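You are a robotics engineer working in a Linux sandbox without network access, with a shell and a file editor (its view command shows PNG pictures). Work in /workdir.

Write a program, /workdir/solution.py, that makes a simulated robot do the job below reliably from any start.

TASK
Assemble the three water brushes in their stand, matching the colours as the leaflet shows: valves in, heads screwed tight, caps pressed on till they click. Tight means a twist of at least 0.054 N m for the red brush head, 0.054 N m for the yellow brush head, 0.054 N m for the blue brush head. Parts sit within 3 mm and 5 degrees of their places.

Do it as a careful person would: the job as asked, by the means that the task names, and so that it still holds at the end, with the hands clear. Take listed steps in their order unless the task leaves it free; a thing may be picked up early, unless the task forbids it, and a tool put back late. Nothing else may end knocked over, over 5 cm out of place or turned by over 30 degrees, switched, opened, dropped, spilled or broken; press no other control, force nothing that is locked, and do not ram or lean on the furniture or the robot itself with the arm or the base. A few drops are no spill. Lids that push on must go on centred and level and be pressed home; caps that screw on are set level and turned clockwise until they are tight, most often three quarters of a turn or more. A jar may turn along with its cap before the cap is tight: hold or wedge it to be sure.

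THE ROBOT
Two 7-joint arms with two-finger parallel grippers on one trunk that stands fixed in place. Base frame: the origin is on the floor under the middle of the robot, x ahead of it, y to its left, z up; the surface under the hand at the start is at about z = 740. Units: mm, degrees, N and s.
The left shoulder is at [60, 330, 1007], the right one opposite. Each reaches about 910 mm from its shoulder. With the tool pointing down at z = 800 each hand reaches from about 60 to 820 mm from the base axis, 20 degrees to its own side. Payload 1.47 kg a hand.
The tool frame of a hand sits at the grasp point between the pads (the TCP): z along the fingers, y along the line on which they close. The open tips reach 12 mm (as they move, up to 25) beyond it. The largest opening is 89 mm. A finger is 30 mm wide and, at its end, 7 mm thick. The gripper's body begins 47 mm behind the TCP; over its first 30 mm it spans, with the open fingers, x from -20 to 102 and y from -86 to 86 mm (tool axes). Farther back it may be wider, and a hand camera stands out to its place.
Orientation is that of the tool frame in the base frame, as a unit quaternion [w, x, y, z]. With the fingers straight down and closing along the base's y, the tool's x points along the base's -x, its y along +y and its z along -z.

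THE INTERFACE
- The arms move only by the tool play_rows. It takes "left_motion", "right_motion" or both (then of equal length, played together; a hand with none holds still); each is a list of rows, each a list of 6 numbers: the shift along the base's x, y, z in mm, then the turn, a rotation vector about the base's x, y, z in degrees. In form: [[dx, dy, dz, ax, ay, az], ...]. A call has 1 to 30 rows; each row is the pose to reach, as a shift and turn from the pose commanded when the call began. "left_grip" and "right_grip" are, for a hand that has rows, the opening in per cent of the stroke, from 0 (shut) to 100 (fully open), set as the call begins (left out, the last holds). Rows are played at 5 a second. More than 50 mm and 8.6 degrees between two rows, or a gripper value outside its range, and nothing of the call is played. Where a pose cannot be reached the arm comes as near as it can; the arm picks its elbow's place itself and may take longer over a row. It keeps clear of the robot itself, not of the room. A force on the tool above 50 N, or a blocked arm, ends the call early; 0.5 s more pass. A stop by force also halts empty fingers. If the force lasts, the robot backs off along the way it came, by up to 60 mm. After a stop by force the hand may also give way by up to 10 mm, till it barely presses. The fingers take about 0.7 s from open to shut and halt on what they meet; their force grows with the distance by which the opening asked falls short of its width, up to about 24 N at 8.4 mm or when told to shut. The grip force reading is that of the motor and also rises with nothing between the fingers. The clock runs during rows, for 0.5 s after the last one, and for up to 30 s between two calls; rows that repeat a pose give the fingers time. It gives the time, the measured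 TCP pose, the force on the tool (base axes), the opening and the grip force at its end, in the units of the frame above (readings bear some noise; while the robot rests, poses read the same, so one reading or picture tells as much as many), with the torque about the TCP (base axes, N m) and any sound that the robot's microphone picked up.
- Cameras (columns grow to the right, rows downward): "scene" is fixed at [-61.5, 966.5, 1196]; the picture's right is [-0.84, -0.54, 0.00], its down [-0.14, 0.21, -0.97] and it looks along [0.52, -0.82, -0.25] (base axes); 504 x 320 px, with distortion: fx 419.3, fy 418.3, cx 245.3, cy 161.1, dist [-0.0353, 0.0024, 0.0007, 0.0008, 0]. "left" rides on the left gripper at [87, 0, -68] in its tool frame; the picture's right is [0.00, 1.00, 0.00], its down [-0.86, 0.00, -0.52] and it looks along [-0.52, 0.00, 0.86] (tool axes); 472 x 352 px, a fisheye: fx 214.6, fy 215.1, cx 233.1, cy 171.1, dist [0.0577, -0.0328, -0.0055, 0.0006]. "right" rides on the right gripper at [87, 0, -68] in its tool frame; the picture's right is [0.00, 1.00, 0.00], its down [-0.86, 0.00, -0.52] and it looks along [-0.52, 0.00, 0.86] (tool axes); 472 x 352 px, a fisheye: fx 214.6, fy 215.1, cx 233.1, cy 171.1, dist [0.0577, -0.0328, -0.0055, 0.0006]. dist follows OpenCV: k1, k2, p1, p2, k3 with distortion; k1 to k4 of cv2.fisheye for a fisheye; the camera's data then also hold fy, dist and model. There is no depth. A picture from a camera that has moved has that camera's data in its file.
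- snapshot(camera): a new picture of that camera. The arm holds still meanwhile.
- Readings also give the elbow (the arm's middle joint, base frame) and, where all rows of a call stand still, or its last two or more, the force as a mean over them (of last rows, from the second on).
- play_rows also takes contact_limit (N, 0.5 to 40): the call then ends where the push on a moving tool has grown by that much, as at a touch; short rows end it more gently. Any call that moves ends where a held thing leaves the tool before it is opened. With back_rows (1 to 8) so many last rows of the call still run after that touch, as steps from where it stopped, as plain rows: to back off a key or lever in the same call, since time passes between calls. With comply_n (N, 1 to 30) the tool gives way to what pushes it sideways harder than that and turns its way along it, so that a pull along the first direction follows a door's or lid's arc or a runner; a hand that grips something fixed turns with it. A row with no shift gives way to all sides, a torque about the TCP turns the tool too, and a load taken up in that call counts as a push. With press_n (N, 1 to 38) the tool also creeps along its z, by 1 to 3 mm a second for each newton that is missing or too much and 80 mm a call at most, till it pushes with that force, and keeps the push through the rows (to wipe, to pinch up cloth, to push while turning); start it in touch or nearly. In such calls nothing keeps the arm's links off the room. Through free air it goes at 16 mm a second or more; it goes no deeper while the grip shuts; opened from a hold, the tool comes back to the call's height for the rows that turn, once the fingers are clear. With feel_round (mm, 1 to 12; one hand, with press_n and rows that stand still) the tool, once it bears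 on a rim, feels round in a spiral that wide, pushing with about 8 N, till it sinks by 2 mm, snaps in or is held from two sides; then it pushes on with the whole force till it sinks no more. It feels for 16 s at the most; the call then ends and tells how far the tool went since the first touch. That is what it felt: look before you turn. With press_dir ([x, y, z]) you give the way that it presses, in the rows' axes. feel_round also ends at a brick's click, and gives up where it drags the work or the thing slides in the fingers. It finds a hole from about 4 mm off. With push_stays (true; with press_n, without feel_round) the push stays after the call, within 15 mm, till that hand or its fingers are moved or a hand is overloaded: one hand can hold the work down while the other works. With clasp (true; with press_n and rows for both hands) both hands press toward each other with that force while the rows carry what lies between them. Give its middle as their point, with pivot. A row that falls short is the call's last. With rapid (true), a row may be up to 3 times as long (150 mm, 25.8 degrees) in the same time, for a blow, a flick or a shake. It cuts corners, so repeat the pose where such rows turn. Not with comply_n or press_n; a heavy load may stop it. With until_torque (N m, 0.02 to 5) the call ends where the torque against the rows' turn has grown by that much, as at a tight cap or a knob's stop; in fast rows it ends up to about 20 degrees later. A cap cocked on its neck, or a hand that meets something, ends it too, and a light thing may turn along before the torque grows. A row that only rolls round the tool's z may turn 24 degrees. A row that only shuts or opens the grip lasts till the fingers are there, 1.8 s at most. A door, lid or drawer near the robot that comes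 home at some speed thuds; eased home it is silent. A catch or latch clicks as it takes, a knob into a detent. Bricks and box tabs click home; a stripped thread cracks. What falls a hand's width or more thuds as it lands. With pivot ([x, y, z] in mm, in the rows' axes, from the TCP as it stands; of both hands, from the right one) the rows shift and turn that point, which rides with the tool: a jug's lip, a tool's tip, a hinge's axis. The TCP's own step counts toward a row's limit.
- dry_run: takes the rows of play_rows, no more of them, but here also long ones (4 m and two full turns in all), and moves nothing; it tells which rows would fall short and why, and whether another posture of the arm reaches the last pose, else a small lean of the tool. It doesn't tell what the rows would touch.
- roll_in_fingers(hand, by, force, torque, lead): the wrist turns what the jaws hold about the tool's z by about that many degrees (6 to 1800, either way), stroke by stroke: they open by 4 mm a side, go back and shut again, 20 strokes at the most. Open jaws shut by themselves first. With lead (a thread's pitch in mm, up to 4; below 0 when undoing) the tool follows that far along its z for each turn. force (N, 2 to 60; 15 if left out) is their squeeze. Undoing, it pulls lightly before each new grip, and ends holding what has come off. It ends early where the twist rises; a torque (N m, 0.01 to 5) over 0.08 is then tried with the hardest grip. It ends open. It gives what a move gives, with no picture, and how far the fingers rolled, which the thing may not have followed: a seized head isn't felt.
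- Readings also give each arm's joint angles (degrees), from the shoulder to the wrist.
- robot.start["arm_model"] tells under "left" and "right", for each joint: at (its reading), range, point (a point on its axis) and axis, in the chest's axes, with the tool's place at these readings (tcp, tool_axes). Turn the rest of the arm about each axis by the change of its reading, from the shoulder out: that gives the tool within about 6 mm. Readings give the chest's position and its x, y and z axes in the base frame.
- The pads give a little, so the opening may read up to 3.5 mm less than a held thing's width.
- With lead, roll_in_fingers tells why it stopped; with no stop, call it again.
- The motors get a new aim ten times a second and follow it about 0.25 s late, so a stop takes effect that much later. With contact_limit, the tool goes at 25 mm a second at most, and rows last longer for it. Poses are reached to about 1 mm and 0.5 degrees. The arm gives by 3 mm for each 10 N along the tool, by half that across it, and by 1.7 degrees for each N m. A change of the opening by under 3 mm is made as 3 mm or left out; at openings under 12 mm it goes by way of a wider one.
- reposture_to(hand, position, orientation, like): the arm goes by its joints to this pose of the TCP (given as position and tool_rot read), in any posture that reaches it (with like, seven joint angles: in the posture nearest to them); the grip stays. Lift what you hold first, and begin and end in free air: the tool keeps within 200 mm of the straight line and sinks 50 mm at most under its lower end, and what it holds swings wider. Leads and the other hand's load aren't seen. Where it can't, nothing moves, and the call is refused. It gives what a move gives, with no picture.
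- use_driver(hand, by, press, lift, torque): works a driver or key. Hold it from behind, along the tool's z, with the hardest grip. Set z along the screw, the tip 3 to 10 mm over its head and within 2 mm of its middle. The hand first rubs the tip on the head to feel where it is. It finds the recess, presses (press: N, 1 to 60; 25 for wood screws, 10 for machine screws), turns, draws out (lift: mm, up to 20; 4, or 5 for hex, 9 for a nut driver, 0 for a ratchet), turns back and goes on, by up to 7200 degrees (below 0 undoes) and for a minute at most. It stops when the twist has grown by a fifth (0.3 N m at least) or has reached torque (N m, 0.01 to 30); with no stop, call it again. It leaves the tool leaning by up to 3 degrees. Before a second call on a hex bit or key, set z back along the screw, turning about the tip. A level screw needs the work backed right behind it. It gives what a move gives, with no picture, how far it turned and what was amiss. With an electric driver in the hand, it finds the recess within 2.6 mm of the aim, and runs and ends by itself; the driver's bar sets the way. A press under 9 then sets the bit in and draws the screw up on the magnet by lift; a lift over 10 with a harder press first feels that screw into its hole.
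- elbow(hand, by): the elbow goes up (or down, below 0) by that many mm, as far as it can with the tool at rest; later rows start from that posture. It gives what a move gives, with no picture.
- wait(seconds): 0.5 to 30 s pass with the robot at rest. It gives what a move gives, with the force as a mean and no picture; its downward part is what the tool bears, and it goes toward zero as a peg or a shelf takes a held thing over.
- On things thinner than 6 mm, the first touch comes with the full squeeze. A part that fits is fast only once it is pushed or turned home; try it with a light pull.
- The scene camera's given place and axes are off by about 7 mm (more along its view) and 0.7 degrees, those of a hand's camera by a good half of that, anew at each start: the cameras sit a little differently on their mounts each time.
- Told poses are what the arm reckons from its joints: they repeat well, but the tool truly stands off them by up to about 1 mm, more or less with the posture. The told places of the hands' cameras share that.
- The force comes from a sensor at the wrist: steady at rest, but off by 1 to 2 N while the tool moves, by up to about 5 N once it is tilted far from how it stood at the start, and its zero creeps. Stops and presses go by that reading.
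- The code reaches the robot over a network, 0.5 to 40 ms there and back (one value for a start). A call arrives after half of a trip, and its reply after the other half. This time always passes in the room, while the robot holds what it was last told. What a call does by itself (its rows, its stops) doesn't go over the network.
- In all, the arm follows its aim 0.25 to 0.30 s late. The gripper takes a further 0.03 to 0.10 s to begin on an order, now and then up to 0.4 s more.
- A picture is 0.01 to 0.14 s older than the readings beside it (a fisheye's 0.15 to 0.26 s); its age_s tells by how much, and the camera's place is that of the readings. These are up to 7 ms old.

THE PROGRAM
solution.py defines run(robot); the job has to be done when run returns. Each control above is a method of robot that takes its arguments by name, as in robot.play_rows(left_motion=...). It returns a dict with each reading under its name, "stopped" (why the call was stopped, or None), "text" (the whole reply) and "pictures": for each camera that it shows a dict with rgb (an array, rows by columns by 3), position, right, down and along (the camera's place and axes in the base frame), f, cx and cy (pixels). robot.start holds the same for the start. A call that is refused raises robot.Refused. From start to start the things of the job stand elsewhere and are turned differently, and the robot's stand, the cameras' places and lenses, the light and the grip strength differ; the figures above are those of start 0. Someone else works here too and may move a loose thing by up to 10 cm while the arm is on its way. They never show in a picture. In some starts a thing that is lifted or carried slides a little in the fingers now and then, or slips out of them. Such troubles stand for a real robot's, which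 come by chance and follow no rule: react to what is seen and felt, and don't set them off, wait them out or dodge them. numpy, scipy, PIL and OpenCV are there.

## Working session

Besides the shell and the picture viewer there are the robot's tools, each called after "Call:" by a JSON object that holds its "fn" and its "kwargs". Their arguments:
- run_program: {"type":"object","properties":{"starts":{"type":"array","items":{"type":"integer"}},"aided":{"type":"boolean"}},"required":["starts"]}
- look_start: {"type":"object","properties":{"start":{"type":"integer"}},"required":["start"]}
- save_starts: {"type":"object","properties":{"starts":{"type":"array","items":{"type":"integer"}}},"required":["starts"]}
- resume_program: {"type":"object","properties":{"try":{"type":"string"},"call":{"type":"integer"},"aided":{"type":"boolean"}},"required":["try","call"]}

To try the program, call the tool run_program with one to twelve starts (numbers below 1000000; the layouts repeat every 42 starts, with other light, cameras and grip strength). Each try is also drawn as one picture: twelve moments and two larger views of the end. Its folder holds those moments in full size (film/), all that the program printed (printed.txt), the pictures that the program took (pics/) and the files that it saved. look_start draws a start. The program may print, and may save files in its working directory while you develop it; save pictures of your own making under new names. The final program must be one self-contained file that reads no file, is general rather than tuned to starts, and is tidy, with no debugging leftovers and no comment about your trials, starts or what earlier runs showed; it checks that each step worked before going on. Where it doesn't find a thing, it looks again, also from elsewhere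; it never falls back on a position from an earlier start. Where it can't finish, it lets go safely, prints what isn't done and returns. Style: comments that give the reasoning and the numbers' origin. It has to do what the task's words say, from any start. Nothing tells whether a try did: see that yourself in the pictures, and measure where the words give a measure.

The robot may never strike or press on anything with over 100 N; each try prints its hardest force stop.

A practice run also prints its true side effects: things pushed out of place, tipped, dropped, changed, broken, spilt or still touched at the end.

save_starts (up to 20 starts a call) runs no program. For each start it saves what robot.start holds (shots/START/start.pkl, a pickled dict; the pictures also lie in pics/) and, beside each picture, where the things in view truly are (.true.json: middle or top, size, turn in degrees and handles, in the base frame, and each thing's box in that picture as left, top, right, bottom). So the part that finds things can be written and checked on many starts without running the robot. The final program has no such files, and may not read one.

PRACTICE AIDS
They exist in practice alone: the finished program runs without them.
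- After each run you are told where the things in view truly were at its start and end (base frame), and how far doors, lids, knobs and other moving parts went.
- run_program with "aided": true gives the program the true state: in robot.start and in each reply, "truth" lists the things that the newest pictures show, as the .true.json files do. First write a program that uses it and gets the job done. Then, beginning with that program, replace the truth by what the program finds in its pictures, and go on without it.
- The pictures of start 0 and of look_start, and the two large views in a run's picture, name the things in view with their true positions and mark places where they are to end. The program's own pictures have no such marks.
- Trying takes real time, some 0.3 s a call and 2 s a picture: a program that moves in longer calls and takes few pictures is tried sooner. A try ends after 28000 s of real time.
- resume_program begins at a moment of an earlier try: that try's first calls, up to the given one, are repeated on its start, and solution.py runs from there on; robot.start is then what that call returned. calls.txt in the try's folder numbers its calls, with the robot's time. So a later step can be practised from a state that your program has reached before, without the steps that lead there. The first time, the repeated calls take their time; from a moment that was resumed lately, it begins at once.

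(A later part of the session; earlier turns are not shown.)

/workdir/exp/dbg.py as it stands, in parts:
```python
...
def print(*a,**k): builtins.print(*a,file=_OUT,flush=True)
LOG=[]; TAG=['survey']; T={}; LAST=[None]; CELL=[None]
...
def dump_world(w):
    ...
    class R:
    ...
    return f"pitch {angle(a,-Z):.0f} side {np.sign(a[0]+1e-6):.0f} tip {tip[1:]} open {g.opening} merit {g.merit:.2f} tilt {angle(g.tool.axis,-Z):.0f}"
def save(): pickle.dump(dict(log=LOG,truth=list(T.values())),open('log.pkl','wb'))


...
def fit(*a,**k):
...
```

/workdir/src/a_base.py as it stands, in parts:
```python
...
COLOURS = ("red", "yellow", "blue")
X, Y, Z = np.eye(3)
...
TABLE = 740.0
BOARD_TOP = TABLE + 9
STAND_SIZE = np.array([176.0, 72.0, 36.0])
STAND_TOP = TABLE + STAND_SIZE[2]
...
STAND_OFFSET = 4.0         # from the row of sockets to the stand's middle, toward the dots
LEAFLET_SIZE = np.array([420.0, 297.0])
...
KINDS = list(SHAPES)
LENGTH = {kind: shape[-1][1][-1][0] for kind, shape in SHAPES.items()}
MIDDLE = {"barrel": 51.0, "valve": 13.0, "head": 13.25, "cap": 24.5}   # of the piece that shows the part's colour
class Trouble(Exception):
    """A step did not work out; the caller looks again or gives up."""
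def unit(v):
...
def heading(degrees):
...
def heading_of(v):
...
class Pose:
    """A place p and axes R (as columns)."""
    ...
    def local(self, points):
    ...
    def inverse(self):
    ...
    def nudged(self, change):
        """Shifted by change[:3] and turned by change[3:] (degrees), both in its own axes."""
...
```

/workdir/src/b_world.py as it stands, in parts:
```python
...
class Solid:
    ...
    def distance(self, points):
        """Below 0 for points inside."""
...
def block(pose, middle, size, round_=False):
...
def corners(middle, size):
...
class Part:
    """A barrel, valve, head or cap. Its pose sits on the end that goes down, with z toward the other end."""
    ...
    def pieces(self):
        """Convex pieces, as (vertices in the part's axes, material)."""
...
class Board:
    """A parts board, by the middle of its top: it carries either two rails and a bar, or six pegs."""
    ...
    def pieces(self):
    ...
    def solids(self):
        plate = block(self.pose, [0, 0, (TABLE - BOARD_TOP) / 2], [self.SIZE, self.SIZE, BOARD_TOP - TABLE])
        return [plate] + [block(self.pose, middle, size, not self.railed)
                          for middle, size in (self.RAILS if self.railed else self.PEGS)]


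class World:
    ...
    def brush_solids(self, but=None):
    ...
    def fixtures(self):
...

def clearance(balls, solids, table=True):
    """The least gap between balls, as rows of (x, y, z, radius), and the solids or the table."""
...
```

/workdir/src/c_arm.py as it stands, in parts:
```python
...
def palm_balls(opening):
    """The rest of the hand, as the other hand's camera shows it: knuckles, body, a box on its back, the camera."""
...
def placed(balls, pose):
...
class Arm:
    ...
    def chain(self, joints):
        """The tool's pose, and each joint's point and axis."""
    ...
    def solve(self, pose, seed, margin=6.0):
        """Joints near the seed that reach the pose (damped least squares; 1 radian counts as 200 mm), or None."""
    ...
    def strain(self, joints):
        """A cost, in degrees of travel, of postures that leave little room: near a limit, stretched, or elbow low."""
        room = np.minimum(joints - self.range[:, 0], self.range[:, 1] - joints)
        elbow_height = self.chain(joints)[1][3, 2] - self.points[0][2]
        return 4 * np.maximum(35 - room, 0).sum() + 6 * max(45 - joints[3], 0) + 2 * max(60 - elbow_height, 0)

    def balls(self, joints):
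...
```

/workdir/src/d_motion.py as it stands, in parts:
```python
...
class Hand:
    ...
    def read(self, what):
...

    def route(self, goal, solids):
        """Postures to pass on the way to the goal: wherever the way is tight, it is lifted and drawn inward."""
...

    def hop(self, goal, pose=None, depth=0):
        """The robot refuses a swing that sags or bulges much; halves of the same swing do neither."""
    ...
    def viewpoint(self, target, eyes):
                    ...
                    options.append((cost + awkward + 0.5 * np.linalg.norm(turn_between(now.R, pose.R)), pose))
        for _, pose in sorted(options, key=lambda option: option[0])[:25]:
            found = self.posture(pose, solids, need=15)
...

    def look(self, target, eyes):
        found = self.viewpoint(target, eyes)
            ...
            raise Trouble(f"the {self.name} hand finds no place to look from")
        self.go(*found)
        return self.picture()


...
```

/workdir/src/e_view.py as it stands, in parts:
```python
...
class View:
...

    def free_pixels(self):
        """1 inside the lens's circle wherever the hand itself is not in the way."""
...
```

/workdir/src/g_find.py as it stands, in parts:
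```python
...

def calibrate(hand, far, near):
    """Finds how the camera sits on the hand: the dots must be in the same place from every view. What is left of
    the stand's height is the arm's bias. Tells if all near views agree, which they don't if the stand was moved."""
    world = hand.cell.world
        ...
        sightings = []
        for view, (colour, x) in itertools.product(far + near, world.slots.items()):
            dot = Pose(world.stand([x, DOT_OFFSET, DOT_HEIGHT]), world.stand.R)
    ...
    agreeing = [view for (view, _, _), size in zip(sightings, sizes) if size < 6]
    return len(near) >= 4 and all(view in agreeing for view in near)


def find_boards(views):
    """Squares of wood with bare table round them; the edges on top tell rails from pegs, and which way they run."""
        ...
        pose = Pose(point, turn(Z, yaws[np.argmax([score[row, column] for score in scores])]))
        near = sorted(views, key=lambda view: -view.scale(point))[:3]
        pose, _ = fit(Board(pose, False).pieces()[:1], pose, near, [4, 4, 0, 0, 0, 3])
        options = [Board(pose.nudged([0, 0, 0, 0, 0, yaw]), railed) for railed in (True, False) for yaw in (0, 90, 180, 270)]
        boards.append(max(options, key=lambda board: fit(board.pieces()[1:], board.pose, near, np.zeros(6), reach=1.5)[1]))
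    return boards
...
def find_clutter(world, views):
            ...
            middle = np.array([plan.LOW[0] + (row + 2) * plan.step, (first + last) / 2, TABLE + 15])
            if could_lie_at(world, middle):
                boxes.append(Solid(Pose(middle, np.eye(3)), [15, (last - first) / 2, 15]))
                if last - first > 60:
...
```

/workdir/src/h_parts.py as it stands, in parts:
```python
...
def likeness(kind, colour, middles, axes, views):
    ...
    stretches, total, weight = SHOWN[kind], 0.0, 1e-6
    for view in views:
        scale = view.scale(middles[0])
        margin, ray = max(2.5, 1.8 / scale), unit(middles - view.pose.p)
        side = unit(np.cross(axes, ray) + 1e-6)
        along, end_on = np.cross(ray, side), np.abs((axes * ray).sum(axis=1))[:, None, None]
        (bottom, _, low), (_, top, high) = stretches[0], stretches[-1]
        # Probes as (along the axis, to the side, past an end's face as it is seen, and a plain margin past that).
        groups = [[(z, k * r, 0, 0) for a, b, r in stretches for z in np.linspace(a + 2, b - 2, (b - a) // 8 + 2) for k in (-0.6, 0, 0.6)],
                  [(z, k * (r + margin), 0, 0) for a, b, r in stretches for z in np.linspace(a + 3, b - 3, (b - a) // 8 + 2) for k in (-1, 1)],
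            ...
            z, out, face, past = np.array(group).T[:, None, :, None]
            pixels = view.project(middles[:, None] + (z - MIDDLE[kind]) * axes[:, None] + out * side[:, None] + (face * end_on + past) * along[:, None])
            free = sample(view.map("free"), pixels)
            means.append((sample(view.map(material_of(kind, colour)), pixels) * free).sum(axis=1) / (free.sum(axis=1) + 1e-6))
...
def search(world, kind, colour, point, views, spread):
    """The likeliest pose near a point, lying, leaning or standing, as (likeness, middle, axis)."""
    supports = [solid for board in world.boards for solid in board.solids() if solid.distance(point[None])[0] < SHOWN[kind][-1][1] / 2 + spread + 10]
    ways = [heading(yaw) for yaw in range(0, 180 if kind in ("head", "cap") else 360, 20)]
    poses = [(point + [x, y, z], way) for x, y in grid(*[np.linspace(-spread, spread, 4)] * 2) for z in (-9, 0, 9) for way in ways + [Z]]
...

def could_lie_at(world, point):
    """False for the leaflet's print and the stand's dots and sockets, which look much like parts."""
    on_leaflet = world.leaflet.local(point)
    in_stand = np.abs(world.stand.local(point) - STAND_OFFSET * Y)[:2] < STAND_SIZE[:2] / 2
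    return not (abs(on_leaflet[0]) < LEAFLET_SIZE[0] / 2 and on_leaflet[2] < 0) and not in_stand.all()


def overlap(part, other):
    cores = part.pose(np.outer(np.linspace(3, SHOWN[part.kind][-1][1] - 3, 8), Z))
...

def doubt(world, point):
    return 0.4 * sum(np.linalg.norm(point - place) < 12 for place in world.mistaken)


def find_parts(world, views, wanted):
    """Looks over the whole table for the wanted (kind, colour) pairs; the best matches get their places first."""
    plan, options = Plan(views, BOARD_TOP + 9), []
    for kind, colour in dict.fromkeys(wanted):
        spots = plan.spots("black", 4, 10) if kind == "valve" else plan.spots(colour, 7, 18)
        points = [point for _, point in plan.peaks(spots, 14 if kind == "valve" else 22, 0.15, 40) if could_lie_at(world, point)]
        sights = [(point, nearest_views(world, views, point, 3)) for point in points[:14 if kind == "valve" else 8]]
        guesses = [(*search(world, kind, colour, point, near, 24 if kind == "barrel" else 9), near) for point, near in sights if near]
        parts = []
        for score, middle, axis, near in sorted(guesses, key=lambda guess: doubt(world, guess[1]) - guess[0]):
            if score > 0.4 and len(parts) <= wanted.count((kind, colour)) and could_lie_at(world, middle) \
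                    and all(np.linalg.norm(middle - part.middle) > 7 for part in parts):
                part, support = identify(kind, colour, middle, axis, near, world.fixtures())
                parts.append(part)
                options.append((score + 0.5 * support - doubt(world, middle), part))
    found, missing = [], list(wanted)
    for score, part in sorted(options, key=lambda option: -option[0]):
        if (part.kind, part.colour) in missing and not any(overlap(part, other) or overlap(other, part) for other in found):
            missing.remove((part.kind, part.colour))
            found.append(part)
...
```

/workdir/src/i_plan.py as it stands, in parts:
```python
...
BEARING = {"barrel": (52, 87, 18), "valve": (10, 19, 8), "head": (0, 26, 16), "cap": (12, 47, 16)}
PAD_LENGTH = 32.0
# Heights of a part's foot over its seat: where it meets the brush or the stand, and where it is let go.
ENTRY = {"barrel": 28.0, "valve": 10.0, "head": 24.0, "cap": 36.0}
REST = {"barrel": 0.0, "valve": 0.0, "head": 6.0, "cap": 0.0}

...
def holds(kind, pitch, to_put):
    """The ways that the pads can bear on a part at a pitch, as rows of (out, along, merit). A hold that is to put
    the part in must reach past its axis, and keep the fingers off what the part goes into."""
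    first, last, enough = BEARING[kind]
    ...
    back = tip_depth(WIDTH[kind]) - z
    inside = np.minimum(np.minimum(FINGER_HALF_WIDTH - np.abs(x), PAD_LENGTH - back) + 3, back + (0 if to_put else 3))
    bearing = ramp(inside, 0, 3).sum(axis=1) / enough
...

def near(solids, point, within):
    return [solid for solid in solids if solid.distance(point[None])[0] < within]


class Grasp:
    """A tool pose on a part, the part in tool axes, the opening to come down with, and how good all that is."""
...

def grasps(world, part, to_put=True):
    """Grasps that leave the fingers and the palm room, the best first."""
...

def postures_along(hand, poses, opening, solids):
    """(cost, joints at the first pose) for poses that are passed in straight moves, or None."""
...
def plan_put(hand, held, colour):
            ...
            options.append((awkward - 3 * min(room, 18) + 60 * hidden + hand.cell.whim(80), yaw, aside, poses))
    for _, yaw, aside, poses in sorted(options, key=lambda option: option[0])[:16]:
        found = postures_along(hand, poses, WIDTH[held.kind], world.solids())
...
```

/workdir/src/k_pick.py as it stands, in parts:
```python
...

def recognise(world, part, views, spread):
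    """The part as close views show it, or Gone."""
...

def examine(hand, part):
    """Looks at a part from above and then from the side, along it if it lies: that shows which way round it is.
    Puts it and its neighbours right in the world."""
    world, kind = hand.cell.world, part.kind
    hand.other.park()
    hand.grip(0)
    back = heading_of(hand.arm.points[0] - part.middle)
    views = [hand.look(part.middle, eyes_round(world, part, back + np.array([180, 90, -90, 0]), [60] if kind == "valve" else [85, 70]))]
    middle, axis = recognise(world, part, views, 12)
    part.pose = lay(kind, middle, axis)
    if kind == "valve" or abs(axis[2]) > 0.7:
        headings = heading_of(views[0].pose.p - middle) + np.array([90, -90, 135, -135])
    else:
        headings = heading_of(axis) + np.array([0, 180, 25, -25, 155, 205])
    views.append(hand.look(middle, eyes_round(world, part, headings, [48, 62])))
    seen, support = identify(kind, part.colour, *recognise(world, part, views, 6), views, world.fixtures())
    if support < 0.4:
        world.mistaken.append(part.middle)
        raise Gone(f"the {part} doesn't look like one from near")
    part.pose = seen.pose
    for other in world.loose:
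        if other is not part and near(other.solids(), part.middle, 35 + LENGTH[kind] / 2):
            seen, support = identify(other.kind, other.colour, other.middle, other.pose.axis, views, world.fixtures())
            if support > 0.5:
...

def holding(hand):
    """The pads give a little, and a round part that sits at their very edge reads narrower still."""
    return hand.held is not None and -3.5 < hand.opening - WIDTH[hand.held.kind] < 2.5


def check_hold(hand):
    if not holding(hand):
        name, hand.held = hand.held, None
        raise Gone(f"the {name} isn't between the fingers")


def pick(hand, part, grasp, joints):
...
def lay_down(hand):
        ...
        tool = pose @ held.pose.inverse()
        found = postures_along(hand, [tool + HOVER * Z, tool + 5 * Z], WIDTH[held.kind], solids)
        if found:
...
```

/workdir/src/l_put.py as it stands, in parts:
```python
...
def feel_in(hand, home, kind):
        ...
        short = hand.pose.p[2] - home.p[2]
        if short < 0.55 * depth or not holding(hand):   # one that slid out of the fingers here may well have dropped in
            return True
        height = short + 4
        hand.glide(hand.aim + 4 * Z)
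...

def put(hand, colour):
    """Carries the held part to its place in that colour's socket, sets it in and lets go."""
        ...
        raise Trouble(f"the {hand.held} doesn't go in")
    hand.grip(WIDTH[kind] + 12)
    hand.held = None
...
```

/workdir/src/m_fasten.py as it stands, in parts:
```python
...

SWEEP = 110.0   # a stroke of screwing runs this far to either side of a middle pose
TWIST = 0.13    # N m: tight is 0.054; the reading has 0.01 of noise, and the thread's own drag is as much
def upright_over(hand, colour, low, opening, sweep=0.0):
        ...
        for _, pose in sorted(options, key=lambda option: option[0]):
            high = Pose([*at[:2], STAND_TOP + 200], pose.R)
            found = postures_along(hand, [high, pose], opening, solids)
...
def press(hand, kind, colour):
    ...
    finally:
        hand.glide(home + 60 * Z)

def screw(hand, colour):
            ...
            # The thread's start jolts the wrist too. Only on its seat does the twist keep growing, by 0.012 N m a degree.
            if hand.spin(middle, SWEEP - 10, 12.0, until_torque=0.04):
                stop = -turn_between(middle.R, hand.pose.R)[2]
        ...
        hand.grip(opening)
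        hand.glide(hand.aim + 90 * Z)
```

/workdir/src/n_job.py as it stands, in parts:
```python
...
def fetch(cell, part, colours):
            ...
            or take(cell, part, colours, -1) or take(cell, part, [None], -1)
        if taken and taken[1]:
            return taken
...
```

```bash
cd /workdir && python - <<'E'
def sub(f,old,new,n=1):
    s=open(f).read(); assert s.count(old)==n,(f,old,s.count(old)); open(f,'w').write(s.replace(old,new))
def between(f,a,b,new):
    s=open(f).read(); i=s.index(a); j=s.index(b,i) if b else len(s); open(f,'w').write(s[:i]+new+s[j:])

# ---- motion
between('src/d_motion.py','    def route(self','    def hop(self','''    def raised(self, joints, by, solids):
        """The roomiest posture that has the tool so much higher, or drawn inward as well; None if there is none."""
        tool, balls = self.arm.chain(joints)[0], self.tool_balls()
        inward = unit(self.arm.points[0] + 330 * X + Y * self.side * 60 - tool.p) * [1, 1, 0]
        options = [self.arm.solve(tool + by * step, joints) for step in (Z, Z + inward, 0.3 * Z + inward)]
        return max((option for option in options if option is not None), key=lambda option: self.room(option, solids, balls), default=None)

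    def tightest(self, way, solids):
        """Where a way lacks room the most, as (lack, leg, joints), or None if it is clear."""
        balls, lacks = self.tool_balls(), []
        ends = [(self.room(end, solids, balls), end) for end in (way[0], way[-1])]
        for leg, (a, b) in enumerate(zip(way, way[1:])):
            for joints in np.linspace(a, b, int(np.abs(b - a).max() / 3) + 3)[1:-1]:
                # 30 mm of room on the way; near an end, no more than that end has, plus a little per degree.
                need = min(30, *(room - 3 + 0.3 * np.abs(joints - end).max() for room, end in ends))
                lacks.append((need - self.room(joints, solids, balls), leg, joints))
        worst = max(lacks, key=lambda lack: lack[0])
        return worst if worst[0] > 0 else None

    def route(self, goal, solids):
        """Postures to pass on the way to the goal. It is raised wherever it is tight; where that doesn't do, the hand
        rises first and comes down last."""
        for lift in (0, 60, 130):
            lifted = [self.raised(end, lift, solids) for end in (self.joints, goal) if lift]
            way = [self.joints, *(joints for joints in lifted if joints is not None), goal]
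            for _ in range(5 if lift else 3):
                tight = self.tightest(way, solids)
                if tight is None:
                    return way
                lack, leg, joints = tight
                joints = self.raised(joints, lack + 35, solids)
                if joints is None:
                    break
                way.insert(leg + 1, joints)
        raise Trouble(f"the {self.name} hand finds no clear way")

    def go(self, goal, pose=None):
        """Goes by the joints to a posture, round the things on the table."""
        solids = self.cell.world.solids()
        try:
            way = self.route(goal, solids)
        except Trouble:
            self.hops(self.route(self.home(), solids))
            way = self.route(goal, solids)
        self.hops(way, pose)

    def hops(self, way, last_pose=None):
        """The robot picks its own path, and only over a short swing is that sure to be the one that was checked."""
        stops = [joints for a, b in zip(way, way[1:]) for joints in np.linspace(a, b, int(travel(a, b) / 90) + 2)[1:]]
        for joints in stops:
            self.hop(joints, last_pose if joints is stops[-1] else None)

''')
between('src/d_motion.py','        for _, pose in sorted(options, key=lambda option: option[0])[:25]:','    def look(self','''        reached = []
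        for cost, pose in sorted(options, key=lambda option: option[0])[:25]:
            found = len(reached) < 4 and self.posture(pose, solids, need=15)
            if found:
                reached.append((cost + 0.2 * found[0], found[1], pose))
        return min(reached, key=lambda option: option[0])[1:] if reached else None

''')
sub('src/d_motion.py','''        self.go(*found)
        return self.picture()
''','''        self.go(*found)
        return self.picture().without_stand()
''')
sub('src/c_arm.py','''        """A cost, in degrees of travel, of postures that leave little room: near a limit, stretched, or elbow low."""
        room = np.minimum(joints - self.range[:, 0], self.range[:, 1] - joints)
        elbow_height = self.chain(joints)[1][3, 2] - self.points[0][2]
        return 4 * np.maximum(35 - room, 0).sum() + 6 * max(45 - joints[3], 0) + 2 * max(60 - elbow_height, 0)
''','''        """A cost, in degrees of travel, of postures that leave little room: near a limit, stretched, or with the
        elbow low or near the trunk."""
        room = np.minimum(joints - self.range[:, 0], self.range[:, 1] - joints)
        elbow = self.chain(joints)[1][3]
        return 4 * np.maximum(35 - room, 0).sum() + 6 * max(45 - joints[3], 0) \\
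            + 2 * max(60 - elbow[2] + self.points[0][2], 0) + max(200 - np.hypot(*elbow[:2]), 0)
''')
sub('src/e_view.py','''    def free_pixels(self):''','''    def without_stand(self):
        """Covers the brushes and the stand's marks, which would pass for loose parts."""
        world = self.hand.cell.world
        self.cover([solid.pose(corners(np.zeros(3), 2 * solid.half)) for solid in world.brush_solids()])
        self.cover([world.stand(vertices) for vertices, _ in stand_marks(world)])
        return self

    def free_pixels(self):''')

# ---- finding
sub('src/h_parts.py','''        along, end_on = np.cross(ray, side), np.abs((axes * ray).sum(axis=1))[:, None, None]
''','''        along, end_on = np.cross(ray, side), (axes * ray).sum(axis=1)[:, None, None]
''')
sub('src/h_parts.py','''        groups = [[(z, k * r, 0, 0) for a, b''','''        wall = 0.7 * (kind == "head")   # neither end of a head has its colour, so its probes keep to the near wall
        groups = [[(z, k * r, wall * r, 0) for a, b''')
sub('src/h_parts.py','''            pixels = view.project(middles[:, None] + (z - MIDDLE[kind]) * axes[:, None] + out * side[:, None] + (face * end_on + past) * along[:, None])
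''','''            past = past + face * (np.abs(end_on) if means else end_on)
            pixels = view.project(middles[:, None] + (z - MIDDLE[kind]) * axes[:, None] + out * side[:, None] + past * along[:, None])
''')
sub('src/h_parts.py','''    supports = [solid for board in world.boards for solid in board.solids() if solid.distance(point[None])[0] < SHOWN[kind][-1][1] / 2 + spread + 10]
''','''    supports = near(world.fixtures() + [solid for board in world.boards for solid in board.solids()], point, SHOWN[kind][-1][1] / 2 + spread + 10)
''')
between('src/h_parts.py','def could_lie_at','def overlap','''def could_lie_at(world, point):
    """False for the leaflet's print, for points inside the stand, and for those in the air beside it."""
    on_leaflet = world.leaflet.local(point)
    over_stand = np.all(np.abs(world.stand.local(point) - STAND_OFFSET * Y)[:2] < STAND_SIZE[:2] / 2)
    return not (abs(on_leaflet[0]) < LEAFLET_SIZE[0] / 2 and on_leaflet[2] < 0) and over_stand == (point[2] > STAND_TOP)


''')
between('src/h_parts.py','def doubt','    found, missing','''def doubt(world, point):
    """Counts against places that have misled before, and against the folds and shadows of other things."""
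    return 0.4 * sum(np.linalg.norm(point - place) < 12 for place in world.mistaken) + 0.2 * (point[2] > STAND_TOP) \\
        + 0.25 * bool(near(world.clutter, point, 20))


def find_parts(world, views, wanted):
    """Looks over the table and the stand's top for the wanted (kind, colour) pairs; the best matches get their
    places first."""
    plans, options = [Plan(views, BOARD_TOP + 9), Plan(views, STAND_TOP + 9)], []
    for kind, colour in dict.fromkeys(wanted):
        disc, apart, most = (("black", 4, 10), 14, 16) if kind == "valve" else ((colour, 7, 18), 22, 9)
        peaks = [peak for plan in plans for peak in plan.peaks(plan.spots(*disc), apart, 0.15, 40) if could_lie_at(world, peak[1])]
        peaks.sort(key=lambda peak: doubt(world, peak[1]) - peak[0])
        sights = [(point, nearest_views(world, views, point, 3)) for _, point in peaks[:most]]
        guesses = [(*search(world, kind, colour, point, best, 24 if kind == "barrel" else 9), best) for point, best in sights if best]
        parts = []
        for score, middle, axis, best in sorted(guesses, key=lambda guess: doubt(world, guess[1]) - guess[0]):
            if score > 0.35 and len(parts) <= wanted.count((kind, colour)) and all(np.linalg.norm(middle - part.middle) > 7 for part in parts):
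                part, support = identify(kind, colour, middle, axis, best, world.fixtures())
                parts.append(part)
                options.append((score + 0.5 * support - doubt(world, middle), part))
''')
between('src/i_plan.py','def near(solids','class Grasp','')
sub('src/b_world.py','''def clearance(balls''','''def near(solids, point, within):
    return [solid for solid in solids if solid.distance(point[None])[0] < within]


def clearance(balls''')
sub('src/g_find.py','''        near = sorted(views, key=lambda view: -view.scale(point))[:3]
        pose, _ = fit(Board(pose, False).pieces()[:1], pose, near, [4, 4, 0, 0, 0, 3])''','''        best = sorted(views, key=lambda view: -view.scale(point))[:3]
        pose, _ = fit(Board(pose, False).pieces()[:1], pose, best, [4, 4, 0, 0, 0, 3])''')
sub('src/g_find.py','board.pose, near, np.zeros(6)','board.pose, best, np.zeros(6)')
s=open('src/g_find.py').read(); a=s.index('def calibrate'); b=s.index('def find_boards')
s=s[:a]+s[a:b].replace('far, near','far, close').replace('far + near','far + close').replace('len(near)','len(close)').replace('in near)','in close)').replace('all near views','all close views')+s[b:]
open('src/g_find.py','w').write(s)
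between('src/j_survey.py','    for view in views:\n        view.cover',None,'''    views = [view.without_stand() for view in views]
    wanted = [(kind, None if kind == "valve" else colour) for kind in KINDS for colour in COLOURS if kind not in world.built[colour]]
    world.boards = find_boards(views)
    world.clutter = find_clutter(world, views)
    world.loose = find_parts(world, views, wanted)
    world.clutter = find_clutter(world, views)   # a huddle of parts may have passed for clutter
''')
sub('src/g_find.py','''            if could_lie_at(world, middle):
''','''            if could_lie_at(world, middle):
''')

# ---- grasps
sub('src/i_plan.py','''PAD_LENGTH = 32.0
''','''PAD_LENGTH = 32.0
# A short part that lies along a wall can still be pinched aslant or by its ends, if only to be moved.
SKEWS = {"valve": (30, -30, 60, -60, 90), "cap": (90,)}
''')
sub('src/i_plan.py','''rows of (out, along, merit). A hold that is to put
    the part in must reach past its axis, and keep the fingers off what the part goes into."""''','''rows of (out, along, merit). They must reach past its
    axis, or they squeeze it out; a hold that is to put the part in must keep them off what the part goes into."""''')
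sub('src/i_plan.py','back + (0 if to_put else 3))','back)')
between('src/i_plan.py','def grasps','def postures_along','''def pinched(part, roll, skew):
    """What the pads close on, as (kind, pose, width). Aslant, that is a stub across the part's middle, as long as a
    valve's body and as thick as the part is that way."""
    if not skew:
        return part.kind, part.pose.nudged([0, 0, 0, 0, 0, roll]), WIDTH[part.kind]
    stub = lay("valve", part.pose(LENGTH[part.kind] / 2 * Z), heading(heading_of(part.pose.axis) + skew))
    across = stub.local(part.pose(np.vstack([vertices for vertices, _ in part.pieces()])))[:, 0]
    return "valve", stub.nudged([0, 0, 0, 0, 0, roll]), round(2 * np.abs(across).max())


def grasps(world, part, to_put=True):
    """Grasps that leave the fingers and the palm room, the best first."""
    solids = near(world.solids(skip=[part]), part.middle, 260)
    close = near(solids, part.middle, 40 + LENGTH[part.kind] / 2)
    standing = abs(part.pose.axis[2]) > 0.7
    rolls = (0, 180) if part.kind == "barrel" else range(0, 360, 15) if standing else (0, 12, -12, 22, -22, 32, -32)
    ways = list(itertools.product((0, 20, 35, 45, 60, 70, 80, 90) + (() if to_put else (105, 120, 135, 160, 180)), rolls, [0]))
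    if not (to_put or standing):
        ways += itertools.product((60, 80, 90, 105, 120), (0, 8, -8), SKEWS.get(part.kind, ()))
    found = []
    for (pitch, roll, skew), spare in itertools.product(ways, (9, 4)):
        kind, pose, width = pinched(part, roll, skew)
        tool, table = pose @ tool_on_part(kind, pitch, 1, 0, 0), holds(kind, pitch, to_put)
        hold = tool.axis[2] < -0.55 and len(table) and best_hold(table, pose, tool, width, width + spare, close)
        for side in (1, -1) if hold else ():
            grip = tool_on_part(kind, pitch, side, *hold[1:])
            room = clearance(placed(palm_balls(width + spare), pose @ grip), solids + part.solids())
            if room >= 4 and (pitch or side == 1):
                # A hand that is nearly upright at the table and slants down at the stand has most room in both
                # places; with its camera on the top's side, it looks down on what the part goes into.
                awkward = (0.004 * pitch if standing else 0.009 * abs(pitch - 70) + 0.005 * abs(roll)) \\
                    + 0.25 * (side < 0 and to_put) + 0.2 * bool(skew) + 0.15 * (spare < 5) + 0.02 * max(10 - room, 0)
                held = (pose @ grip).inverse() @ (part.pose if skew else pose)
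                found.append(Grasp(pose @ grip, part.at(held), width + spare, hold[0] - awkward))
    return sorted(found, key=lambda grasp: -grasp.merit)


''')
between('src/i_plan.py','''    for _, yaw, aside, poses in sorted(options''','HOVER =','''    reached = []
    for cost, yaw, aside, poses in sorted(options, key=lambda option: option[0])[:16]:
        found = len(reached) < 4 and postures_along(hand, poses, WIDTH[held.kind], world.solids())
        if found:
            reached.append((cost + 0.3 * (found[0] + hand.arm.strain(found[1])), found[1], yaw, aside))
    return min(reached, key=lambda option: option[0])[1:] if reached else None


''')

# ---- picking
between('src/k_pick.py','def recognise','    for other in world.loose:','''def examine(hand, part):
    """Looks at a part from above and then from the side, along it if it lies: that shows which way round it is.
    Puts it and its neighbours right in the world."""
    world, kind = hand.cell.world, part.kind
    hand.other.park()
    hand.grip(0)
    headings = heading_of(hand.arm.points[0] - part.middle) + np.array([180, 90, -90, 0])
    views = [hand.look(part.middle, eyes_round(world, part, headings, [60] if stubby(part) else [85, 70]))]
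    score, middle, axis = search(world, kind, part.colour, part.middle, views, 12)
    if score > 0.4:
        part.pose = lay(kind, middle, axis)
    if stubby(part):
        headings = heading_of(views[0].pose.p - part.middle) + np.array([90, -90, 135, -135])
    else:
        headings = heading_of(part.pose.axis) + np.array([0, 180, 25, -25, 155, 205])
    views.append(hand.look(part.middle, eyes_round(world, part, headings, [48, 62])))
    score, middle, axis = search(world, kind, part.colour, part.middle, views, 6 if score > 0.4 else 12)
    seen, support = identify(kind, part.colour, middle, axis, views, world.fixtures())
    if score < 0.4 or support < (0.5 if kind == "valve" else 0.4):   # black on light shows better than clear plastic
        world.mistaken.append(part.middle)
        raise Gone(f"the {part} isn't where it seemed to be")
    part.pose = seen.pose
''')
sub('src/k_pick.py','''def examine(hand, part):''','''def stubby(part):
    """Such a part has no length to show from straight above."""
    return part.kind == "valve" or abs(part.pose.axis[2]) > 0.7


def examine(hand, part):''')
between('src/k_pick.py','def holding','def check_hold','''def holding(hand):
    """Empty fingers shut all the way."""
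    return hand.held is not None and hand.opening > 3


def holding_square(hand):
    """The pads give a little, and a round part that sits at their very edge reads narrower still."""
    return -3.5 < hand.opening - WIDTH[hand.held.kind] < 2.5


''')
sub('src/k_pick.py','tool + 5 * Z], WIDTH[held.kind], solids)','tool + 5 * Z], hand.opening + 9, solids)')
sub('src/n_job.py','if taken and taken[1]:','if taken and taken[1] and holding_square(taken[0]):')
between('src/l_put.py','def put(hand','    hand.grip(WIDTH[kind] + 12)','''def take_aim(hand, colour, yaw, aside, views):
    """Takes one more picture, and gives the poses for putting the held part in as the pictures now have it."""
    world, kind = hand.cell.world, hand.held.kind
    views.append(hand.picture())
    barrel = sight_brush(world, colour, views)
    seat = world.seat(kind, colour).nudged([0, 0, 0, 0, 0, yaw])
    seat.p[:2] = barrel(Z * (seat.p[2] + ENTRY[kind] / 2 - barrel.p[2]))[:2]
    return approach(hand.held, seat, aside)


def put(hand, colour):
    """Carries the held part to its place in that colour's socket, sets it in and lets go."""
    world, kind, views = hand.cell.world, hand.held.kind, []
    found = plan_put(hand, hand.held, colour)
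    if found is None:
        raise Trouble(f"the {hand.name} hand can't put the {hand.held} in as it holds it")
    joints, yaw, aside = found
    hand.go(joints, approach(hand.held, world.seat(kind, colour).nudged([0, 0, 0, 0, 0, yaw]), aside)[0])
    check_hold(hand)
    _, risen, over, _ = take_aim(hand, colour, yaw, aside, views)
    if (hand.glide(risen, contact_limit=5) or hand.glide(over, contact_limit=5)) and holding(hand):
        hand.glide(risen + 20 * Z)
        raise StandMoved(f"the {hand.held} met something on its way over the stand")
    _, _, over, home = take_aim(hand, colour, yaw, aside, views)
    # A part that slips out here may well drop in; pressing or screwing it will tell.
    if holding(hand) and not feel_in(hand, home, kind) and holding(hand):
        hand.glide(over + 10 * Z)
        raise Trouble(f"the {hand.held} doesn't go in")
''')
sub('src/l_put.py','''        if short < 0.55 * depth or not holding(hand):   # one that slid out of the fingers here may well have dropped in
            return True
''','''        if short < 0.55 * depth or not holding(hand):
            return True
''')
sub('src/m_fasten.py','until_torque=0.04','until_torque=0.05')
sub('src/m_fasten.py','''        hand.glide(home + 60 * Z)''','''        hand.glide(Pose([*home.p[:2], max(home.p[2] + 40, ABOVE)], home.R))''')
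sub('src/m_fasten.py','''        hand.glide(hand.aim + 90 * Z)''','''        hand.glide(hand.aim + Z * (ABOVE - hand.aim.p[2]))''')
sub('src/m_fasten.py','STAND_TOP + 200]','ABOVE]')
sub('src/m_fasten.py','''Pose([*home.p[:2], max(home.p[2] + 40, ABOVE)], home.R)''','''home + Z * (ABOVE - home.p[2])''')
sub('src/m_fasten.py','''SWEEP = 110.0 ''','''ABOVE = STAND_TOP + 205   # the fingertips are then 40 mm over a finished brush
SWEEP = 110.0 ''')
E
python - <<'E'
s=open('/workdir/exp/dbg.py').read()
s=s.replace("def save(): pickle.dump(dict(log=LOG,truth=list(T.values())),open('log.pkl','wb'))",'''SNAPS=[]; HOPS=[]
def save(): pickle.dump(dict(log=LOG,truth=list(T.values()),snaps=SNAPS,hops=HOPS),open('log.pkl','wb'))
def _tinit(s,what):
    Exception.__init__(s,what); c=CELL[0]
    e=dict(what=what,read={k:v for k,v in c.reply.items() if k not in('pictures','truth','text')},world=dump_world(c.world),truth=LAST[0])
    for n,h in c.hands.items(): e[n]=dict(bias=h.bias,mount=(h.mount.p,h.mount.R),held=h.held and (h.held.kind,h.held.colour,h.held.pose.p,h.held.pose.R),goal=getattr(h,'goal',None))
    SNAPS.append(e); print(f'  snap {len(SNAPS)-1} t={c.reply["clock"]}',what)
Trouble.__init__=_tinit
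_R=Hand.route
def _route(s,goal,solids):
    s.goal=goal; return _R(s,goal,solids)
Hand.route=_route
_H=Hand.hop
def _hop(s,goal,pose=None,depth=0):
    a=s.joints; t=s.cell.reply['clock']
    try: _H(s,goal,pose,depth)
    finally:
        HOPS.append((s.name,t,s.cell.reply['clock'],a,goal,s.joints,depth))
        if np.abs(s.joints-goal).max()>20: print('     > hop off',a.round(),goal.round(),s.joints.round())
Hand.hop=_hop''')
open('/workdir/exp/dbg.py','w').write(s)
E
./build.sh exp/dbg.py; cat exp/s1.py exp/v1.py tools/cases.py; cat tools/tr.py
```

```text
2068 solution.py
# survey-level finding on logged runs: every group of survey pictures that led to a STOCK line
exec(open('/workdir/tools/dev.py').read())
import os
import re
kinds=sys.argv[1].split(','); tot=miss=false_=0
for d in sorted(glob.glob('runs/0[2-9]*_start*')):
    run=d[5:]
    if not all(a in run for a in sys.argv[2:]): continue
    L=logof(run); txt=open(d+'/trace.txt').read(); last=-1; seen=set()
    for m in re.finditer(r'pic (\d+) \w+ t=[\d.]+\n(?:   calib.*\n)?STOCK',txt):
        i=int(m.group(1)); idx=[]
        for k in range(i,-1,-1):
            if L[k]['tag']=='survey': idx.append(k)
            elif L[k]['tag']!='calib': break
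            if k<i and re.search(rf'pic {k} \w+ t=[\d.]+\nSTOCK',txt): idx.pop(); break
        if i+1>=len(L): continue
        nxt=L[i+1]; c,h,_=at(nxt,0); w=c.world
        key=(str(w.built),len(idx))
        if key in seen: continue
        seen.add(key); V=[]
        for k in idx[::-1]:
            e=dict(L[k]); ref=[x for x in L if x['cam']==e['cam']][-1]; e.update(mount=ref['mount'],bias=ref['bias'],white=ref['white']); V.append(at(e,0)[2])
        for v in V: v.cover([s.pose(corners(np.zeros(3),2*s.half)) for s in w.brush_solids()])
        w.mistaken=[]
        wanted=[(k,None if k=='valve' else col) for k in kinds for col in COLOURS if k not in w.built[col]]
        if not wanted: continue
        allw=[(k,None if k=='valve' else col) for k in KINDS for col in COLOURS if k not in w.built[col]]
        found=[p for p in find_parts(w,V,allw if 'F' in os.environ else wanted) if p.kind in kinds]
        T={(t['name'],tuple(t['centre'])):t for v in V for t in v.truth or [] if 'centre' in t and t['centre'][2]<790 and any(k in t['name'].split()[-1] for k in kinds)}.values()
        isit=lambda p,t:p.kind in t['name'] and (p.colour or '') in t['name'] and np.linalg.norm(p.middle-t['centre'])<(24 if p.kind=='head' else 9)
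        M=[(t['name'],t['centre'],t['tilt']) for t in T if not any(isit(p,t) for p in found)]; F=[f'{p} {p.middle.round()}' for p in found if not any(isit(p,t) for t in T)]
        tot+=len(T); miss+=len(M); false_+=len(F)
        if M or F: print(run,i,len(V),'missed',M,'false',F)
print(tot,'missed',miss,'false',false_)
exec(open('/workdir/tools/dev.py').read())
import os
kinds=sys.argv[1].split(','); ims=[]; n=bad=0; sups=[]
for cs in pickle.load(open('v/cases.pkl','rb')):
    if cs['kind'] not in kinds or not all(a in cs['run'] for a in sys.argv[2:]): continue
    V=[at(e,0) for e in cs['es']]; w=V[0][0].world; V=[v for _,_,v in V]
    part=min([p for p in w.loose if p.kind==cs['kind']],key=lambda p:np.linalg.norm(p.middle-cs['p']))
    ts=[t for v in V for t in v.truth or [] if 'centre' in t and cs['kind'] in t['name'] and (cs['colour'] or '') in t['name'] and np.linalg.norm(t['centre']-cs['p'])<(45 if cs['kind']=='head' else 20)]
    tag=f"{cs['run'][1:3]}/{cs['run'][9:]}/{cs['i']}"; res='gone'; seen=None; sc=[]
    try:
        sc.append(search(w,part.kind,part.colour,part.middle,V[:1],12)[0])
        m,a=recognise(w,part,V[:1],12); part.pose=lay(part.kind,m,a)
        sc.append(search(w,part.kind,part.colour,part.middle,V,6)[0])
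        seen,sup=identify(part.kind,part.colour,*recognise(w,part,V,6),V,w.fixtures()); res=f'sup {sup:.2f} '+(compare(seen,ts) if ts else '')
    except Gone: pass
    ok=False
    if ts and seen is not None:
        L={'red':58,'yellow':60,'blue':63}[seen.colour] if seen.kind=='head' else LENGTH[seen.kind]; t=min(ts,key=lambda t:np.linalg.norm(seen.pose(L/2*Z)-t['centre']))
        tilt=angle(seen.pose.axis,Z); dy=(heading_of(seen.pose.axis)-t['yaw'])%180-90
        ok=sup>=0.4 and np.linalg.norm(seen.pose(L/2*Z)-t['centre'])<(3.2 if seen.kind=='barrel' else 2.2) and abs(tilt-t['tilt'])<10 and (abs(dy)<8 or not 20<tilt<160); sups.append(sup)
    if not ts: ok=seen is None or sup<0.4; res='NOTHING '+res
    n+=1; bad+=not ok
    if not ok or not ts: print(tag,part,cs['p'],np.round(sc,2),res,'' if ok else 'BAD')
    if not ok or 'ALL' in os.environ and ts and ts[0]['tilt']>20:
        for v in V: ims.append(label(overlay(v,[seen] if seen else [],cs['p'],45 if cs['kind']=='valve' else 110,150),tag))
print(n,'bad',bad,'support',np.percentile(sups,[0,10,50]))
if ims: sheet(ims[:72],8)
# collects examine view pairs into v/cases.pkl : (run,i,kind,colour,prior pose,[entries])
exec(open('/workdir/tools/dev.py').read())
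import os,re
out=pickle.load(open('v/cases.pkl','rb')) if os.path.exists('v/cases.pkl') else []
done={c['run'] for c in out}
for d in sorted(glob.glob('runs/0[2-9]*_start*')):
    run=d[5:]
    if run in done or not os.path.exists(d+'/log.pkl') or not os.path.exists(d+'/trace.txt'): continue
    L=logof(run); txt=open(d+'/trace.txt').read()
    for m in re.finditer(r'EXAMINE (?:(\w+) )?(valve|head|cap|barrel) \w+ t=[\d.]+ \[([^\]]*)\]\n((?:  pic \d+ examine.*\n)+)',txt):
        idx=[int(x) for x in re.findall(r'pic (\d+)',m.group(4))]; p=np.array(m.group(3).split(),float)
        out.append(dict(run=run,i=idx[0],kind=m.group(2),colour=m.group(1),p=p,es=[L[i] for i in idx]))
pickle.dump(out,open('v/cases.pkl','wb')); print(len(out))
#!/usr/bin/env python
# tr.py run [from_clock to_clock] : condensed trace ; with -e only troubles
import sys,re
args=[a for a in sys.argv[1:] if a[0]!='-']; L=open(f'/workdir/runs/{args[0]}/trace.txt').read().split('\n')
lo,hi=(float(args[1]),float(args[2])) if len(args)>2 else (0,1e9); t=0; out=[]
for l in L:
    m=re.search(r't=([\d.]+)',l) or re.search(r'STOCK ([\d.]+)',l)
    if m: t=float(m.group(1))
    if not lo<=t<=hi: continue
    if '-e' in sys.argv:
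        x=re.sub(r'^( \[[^\]]*\])+','',l)
        if x and (x[0].islower() or x.startswith(('LAY','END','Trace','Not')) or x.startswith('     > ') and 'heard: snap' not in x or 'False' in x and 'calib' in x): out.append(f'{t:.0f} '+x[:170].strip())
        elif x.startswith('STOCK') and t>130: out.append(f'{t:.0f} STOCK')
    else:
        l=re.sub(r'\s+',' ',l).strip(); l=re.sub(r'pic (\d+) \w+ t=[\d.]+',r'#\1',l).replace('[ ','[').replace('. ',' ').replace('.]',']')
        out.append(('\n' if l[:3].isupper() and l[0].isalpha() else '| ')+l[:420])
print(('\n' if '-e' in sys.argv else ' ').join(out))
```

```bash
cd /workdir && export OMP_NUM_THREADS=1 && python - <<'E'
def sub(f,old,new,n=1):
    s=open(f).read(); assert s.count(old)==n,(f,old,s.count(old)); open(f,'w').write(s.replace(old,new))
sub('src/h_parts.py','''<= wanted.count((kind, colour)) and all(np.linalg''','''<= wanted.count((kind, colour)) and could_lie_at(world, middle) \\
                    and all(np.linalg''')
sub('exp/s1.py',"        for v in V: v.cover([s.pose(corners(np.zeros(3),2*s.half)) for s in w.brush_solids()])\n","        for v in V: v.without_stand()\n")
s=open('exp/v1.py').read(); a=s.index('    try:\n'); b=s.index('    ok=False')
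s=s[:a]+'''    V=[v.without_stand() for v in V]
    s1,m,a=search(w,part.kind,part.colour,part.middle,V[:1],12)
    if s1>0.4: part.pose=lay(part.kind,m,a)
    s2,m,a=search(w,part.kind,part.colour,part.middle,V,6 if s1>0.4 else 12); sc=[s1,s2]
    seen,sup=identify(part.kind,part.colour,m,a,V,w.fixtures()); res=f'sup {sup:.2f} '+(compare(seen,ts) if ts else '')
    if s2<0.4 or sup<(0.5 if part.kind=='valve' else 0.4): seen=None; res='gone '+res
'''+s[b:]
open('exp/v1.py','w').write(s)
E
(python exp/v1.py head,cap,barrel,valve > /tmp/v1.txt 2>&1 &) ; time python exp/s1.py head,valve,cap,barrel 2>&1 | cut -c1-260; cat /tmp/v1.txt | cut -c1-200
```

```text
020_start1 61 14 missed [('red brush head', [575.0, -238.0, 778.0], 0)] false ['red head [ 575. -240.  749.]']
020_start1 160 14 missed [('red brush head', [577.0, -238.0, 778.0], 0)] false ['red head [ 576. -240.  749.]']
020_start3 65 14 missed [('flow valve', [682.0, 344.0, 746.0], 90)] false ['valve [ 634. -338.  749.]']
020_start4 36 14 missed [('flow valve', [608.0, 253.0, 760.0], 0)] false ['valve [623.   6. 763.]']
020_start5 71 14 missed [('flow valve', [854.0, 200.0, 746.0], 90)] false ['valve [847. 194. 757.]']
178 missed 5 false 5
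20/2/69 valve [ 481. -502.  747.] [0.4  0.34] NOTHING gone sup 0.28  
20/3/80 valve [ 483. -504.  751.] [0.05 0.05] NOTHING gone sup 0.06  
20/3/111 valve [ 633. -341.  748.] [0.61 0.52] NOTHING gone sup 0.35  
20/4/64 valve [ 482. -452.  751.] [-0.07 -0.07] NOTHING gone sup 0.23  
20/4/95 yellow cap [ 534. -160.  757.] [0.99 0.93] sup 0.70 err [ 1.48  0.92 -0.21] tilt 105/115 dyaw -84.4 BAD
20/5/72 valve [638. -73. 748.] [0.69 0.61] NOTHING gone sup 0.36  
20/5/88 valve [673. -74. 751.] [0.72 0.39] NOTHING gone sup 0.30  
20/5/106 valve [853. 199. 746.] [0.6 0.6] sup 0.55 err [-5.51 -3.93  7.34] tilt 90/90 dyaw 2.3 BAD
20/5/122 valve [ 530. -450.  752.] [0.78 0.28] NOTHING gone sup 0.11  
20/5/140 valve [850. 202. 746.] [0.47 0.62] gone sup 0.49 err [-3.87 -3.17  5.31] tilt 90/90 dyaw -14.2 BAD
100 bad 3 support [0.52 0.72 0.88]
real	3m29.761s
user	3m24.915s
sys	0m2.006s
```

```bash
cd /workdir && export OMP_NUM_THREADS=1 && cat > exp/t1.py <<'E'
exec(open('tools/dev.py').read())
L=logof('020_start1'); c,h,_=at(L[62],0); w=c.world
V=[at(L[k],0)[2].without_stand() for k in range(48,62)]
p=np.array([575,-238,758.]); best=nearest_views(w,V,p,3)
s,m,a=search(w,'head','red',p,best,9); print(s,m,a,[b.pose.p for b in w.boards])
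part,sup=identify('head','red',m,a,best,w.fixtures()); print(part.middle,part.pose.axis,sup)
true=Part('head','red',Pose([575,-238,749],np.eye(3)))
print(likeness('head','red',true.middle[None],Z[None],best),unrest('head',true.middle[None],Z[None],[s for b in w.boards for s in b.solids()]))
sheet([overlay(v,[t],p,90,300) for t in(part,true) for v in best],3)
E
python exp/t1.py
```

```text
0.907571772878522 [ 575.24 -238.55  763.02] [ 0.02 -0.02  1.  ] [array([636.95, 277.41, 749.  ]), array([ 621.6 , -174.62,  749.  ])]
[ 575.06 -238.64  763.24] [-0. -0.  1.] 0.7897251932041858
[0.91] [0.01]
```

View /workdir/v/a.png

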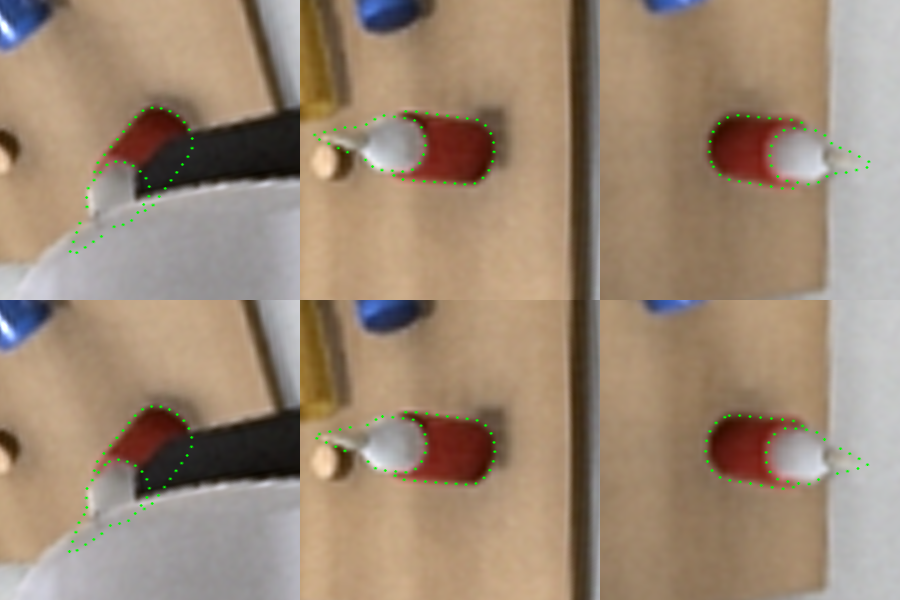

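```bash
cd /workdir && export OMP_NUM_THREADS=1 && cat > exp/t1.py <<'E'
exec(open('tools/dev.py').read())
L=logof('020_start1'); c,h,_=at(L[62],0); w=c.world
V=[at(L[k],0)[2].without_stand() for k in range(48,62)]
_s=search;_i=identify
def search(*a):
    r=_s(*a); print('search',a[3],round(r[0],2),r[1],r[2]); return r
def identify(*a):
    r=_i(*a); print('ident',a[2],r[0].middle,r[0].pose.axis,r[1]); return r
print([p.middle for p in find_parts(w,V,[('head','red')])])
E
python exp/t1.py
```

```text
search [ 574. -236.  758.] 0.79 [ 573.81 -237.8   749.36] [0.06 1.   0.  ]
search [ 696. -340.  758.] 0.7 [ 693.84 -340.41  754.98] [ 0.13 -0.17  0.98]
search [ 662. -342.  758.] 0.66 [ 663.85 -342.94  754.83] [-0.01 -0.19  0.98]
search [ 504. -564.  758.] 0.46 [ 502.67 -572.96  754.17] [0.01 0.03 1.  ]
search [ 452. -506.  758.] 0.4 [ 453.37 -508.17  751.27] [-0.24  0.97  0.02]
search [ 690. -528.  758.] 0.33 [ 692.12 -536.82  755.69] [0.38 0.38 0.84]
search [ 462. -486.  758.] 0.32 [ 455.36 -498.04  750.95] [0.02 1.   0.02]
search [ 660. -476.  758.] 0.15 [ 666.24 -482.97  750.22] [0.61 0.79 0.  ]
search [ 484. -424.  758.] 0.25 [ 482.25 -425.81  750.34] [-0.91  0.41  0.  ]
ident [ 573.81 -237.8   749.36] [ 574.98 -240.05  749.23] [-0.07 -1.   -0.  ] 0.3864676651506129
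ident [ 693.84 -340.41  754.98] [ 694.83 -341.78  757.71] [-0.11  0.24 -0.96] 0.3436725697589972
[array([ 574.98, -240.05,  749.23])]
```

```bash
cd /workdir && export OMP_NUM_THREADS=1 && python - <<'E'
def sub(f,old,new,n=1):
    s=open(f).read(); assert s.count(old)==n,(f,old,s.count(old)); open(f,'w').write(s.replace(old,new))
sub('src/b_world.py','''        plate = block(self.pose, [0, 0, (TABLE - BOARD_TOP) / 2], [self.SIZE, self.SIZE, BOARD_TOP - TABLE])
''','''        plate = block(self.pose, [0, 0, -20], [self.SIZE, self.SIZE, 40])   # into the table: nothing lies under it
''')
E
python exp/t1.py | tail -3; cat > exp/t2.py <<'E'
exec(open('tools/dev.py').read())
c,h,v=at('020_start5',49); w=c.world
p=min([p for p in w.loose if p.kind=='valve'],key=lambda p:abs(p.middle[0]-845))
for pose in (p.pose,lay('valve',np.array([853.1,198.8,745.7]),p.pose.axis)):
    p.pose=pose
    for tp in (True,False):
        t0=time.time(); G=grasps(w,p,tp); print(tp,len(G),f'{time.time()-t0:.2f}s')
        for g in G[:4]: print('  ',g.tool.p,g.tool.axis,'closing',g.tool.R[:,1],g.opening,round(g.merit,2))
    t0=time.time(); r=plan_pick(h,p); print(r and (r[0].merit,r[1]),time.time()-t0)
for run,i,al in(('020_start0',28,-3),('020_start4',22,-4.5)):
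    c,h,v=at(run,i); w=c.world
    p=[p for p in w.loose if p.kind=='barrel' and p.colour=='yellow'][0]; w.loose.remove(p)
    h.held=Part('barrel','yellow',tool_on_part('barrel',70,1,al,54).inverse())
    setq(c,h,h.arm.solve(h.pose+15*Z,h.joints)); c.reply['left_width']=20
    t0=time.time(); q,yaw,aside=plan_put(h,h.held,'yellow'); S=w.solids(); t1=time.time()
    try: print([h.arm.chain(j)[0].p.round().tolist() for j in h.route(q,S)],t1-t0,time.time()-t1)
    except Trouble as e: print(e)
E
python exp/t2.py
```

```text
ident [ 574.99 -238.67  762.62] [ 575.06 -238.65  763.27] [-0.  0.  1.] 0.7846028007520569
ident [ 693.84 -340.41  754.98] [ 694.83 -341.78  757.71] [-0.11  0.24 -0.96] 0.3436725697589972
[array([ 575.06, -238.65,  763.27])]
True 0 0.87s
False 12 1.04s
   [842.83 210.5  767.91] [-0.  0. -1.] closing [0.89 0.46 0.  ] 30 0.78
   [842.83 210.5  767.91] [-0.  0. -1.] closing [0.89 0.46 0.  ] 25 0.63
   [840.96 207.27 769.19] [ 0.12  0.06 -0.99] closing [0.88 0.46 0.14] 30 0.54
   [834.17 209.32 769.19] [ 0.07  0.12 -0.99] closing [0.53 0.84 0.14] 31 0.42
None 2.179141044616699
True 0 0.10s
False 2 0.93s
   [846.21 208.74 768.87] [ 0.12  0.06 -0.99] closing [0.88 0.46 0.14] 30 0.16
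   [846.21 208.74 768.87] [ 0.12  0.06 -0.99] closing [0.88 0.46 0.14] 25 0.0
None 1.1205546855926514
[[591.0, 256.0, 858.0], [591.0, 256.0, 918.0], [488.0, 42.0, 983.0], [472.0, -50.0, 936.0], [483.0, -107.0, 876.0]] 0.2953298091888428 1.3560304641723633
[[614.0, 345.0, 857.0], [564.0, 355.0, 917.0], [532.0, 149.0, 971.0], [527.0, -2.0, 936.0], [527.0, -2.0, 876.0]] 0.4069046974182129 1.081162691116333
```

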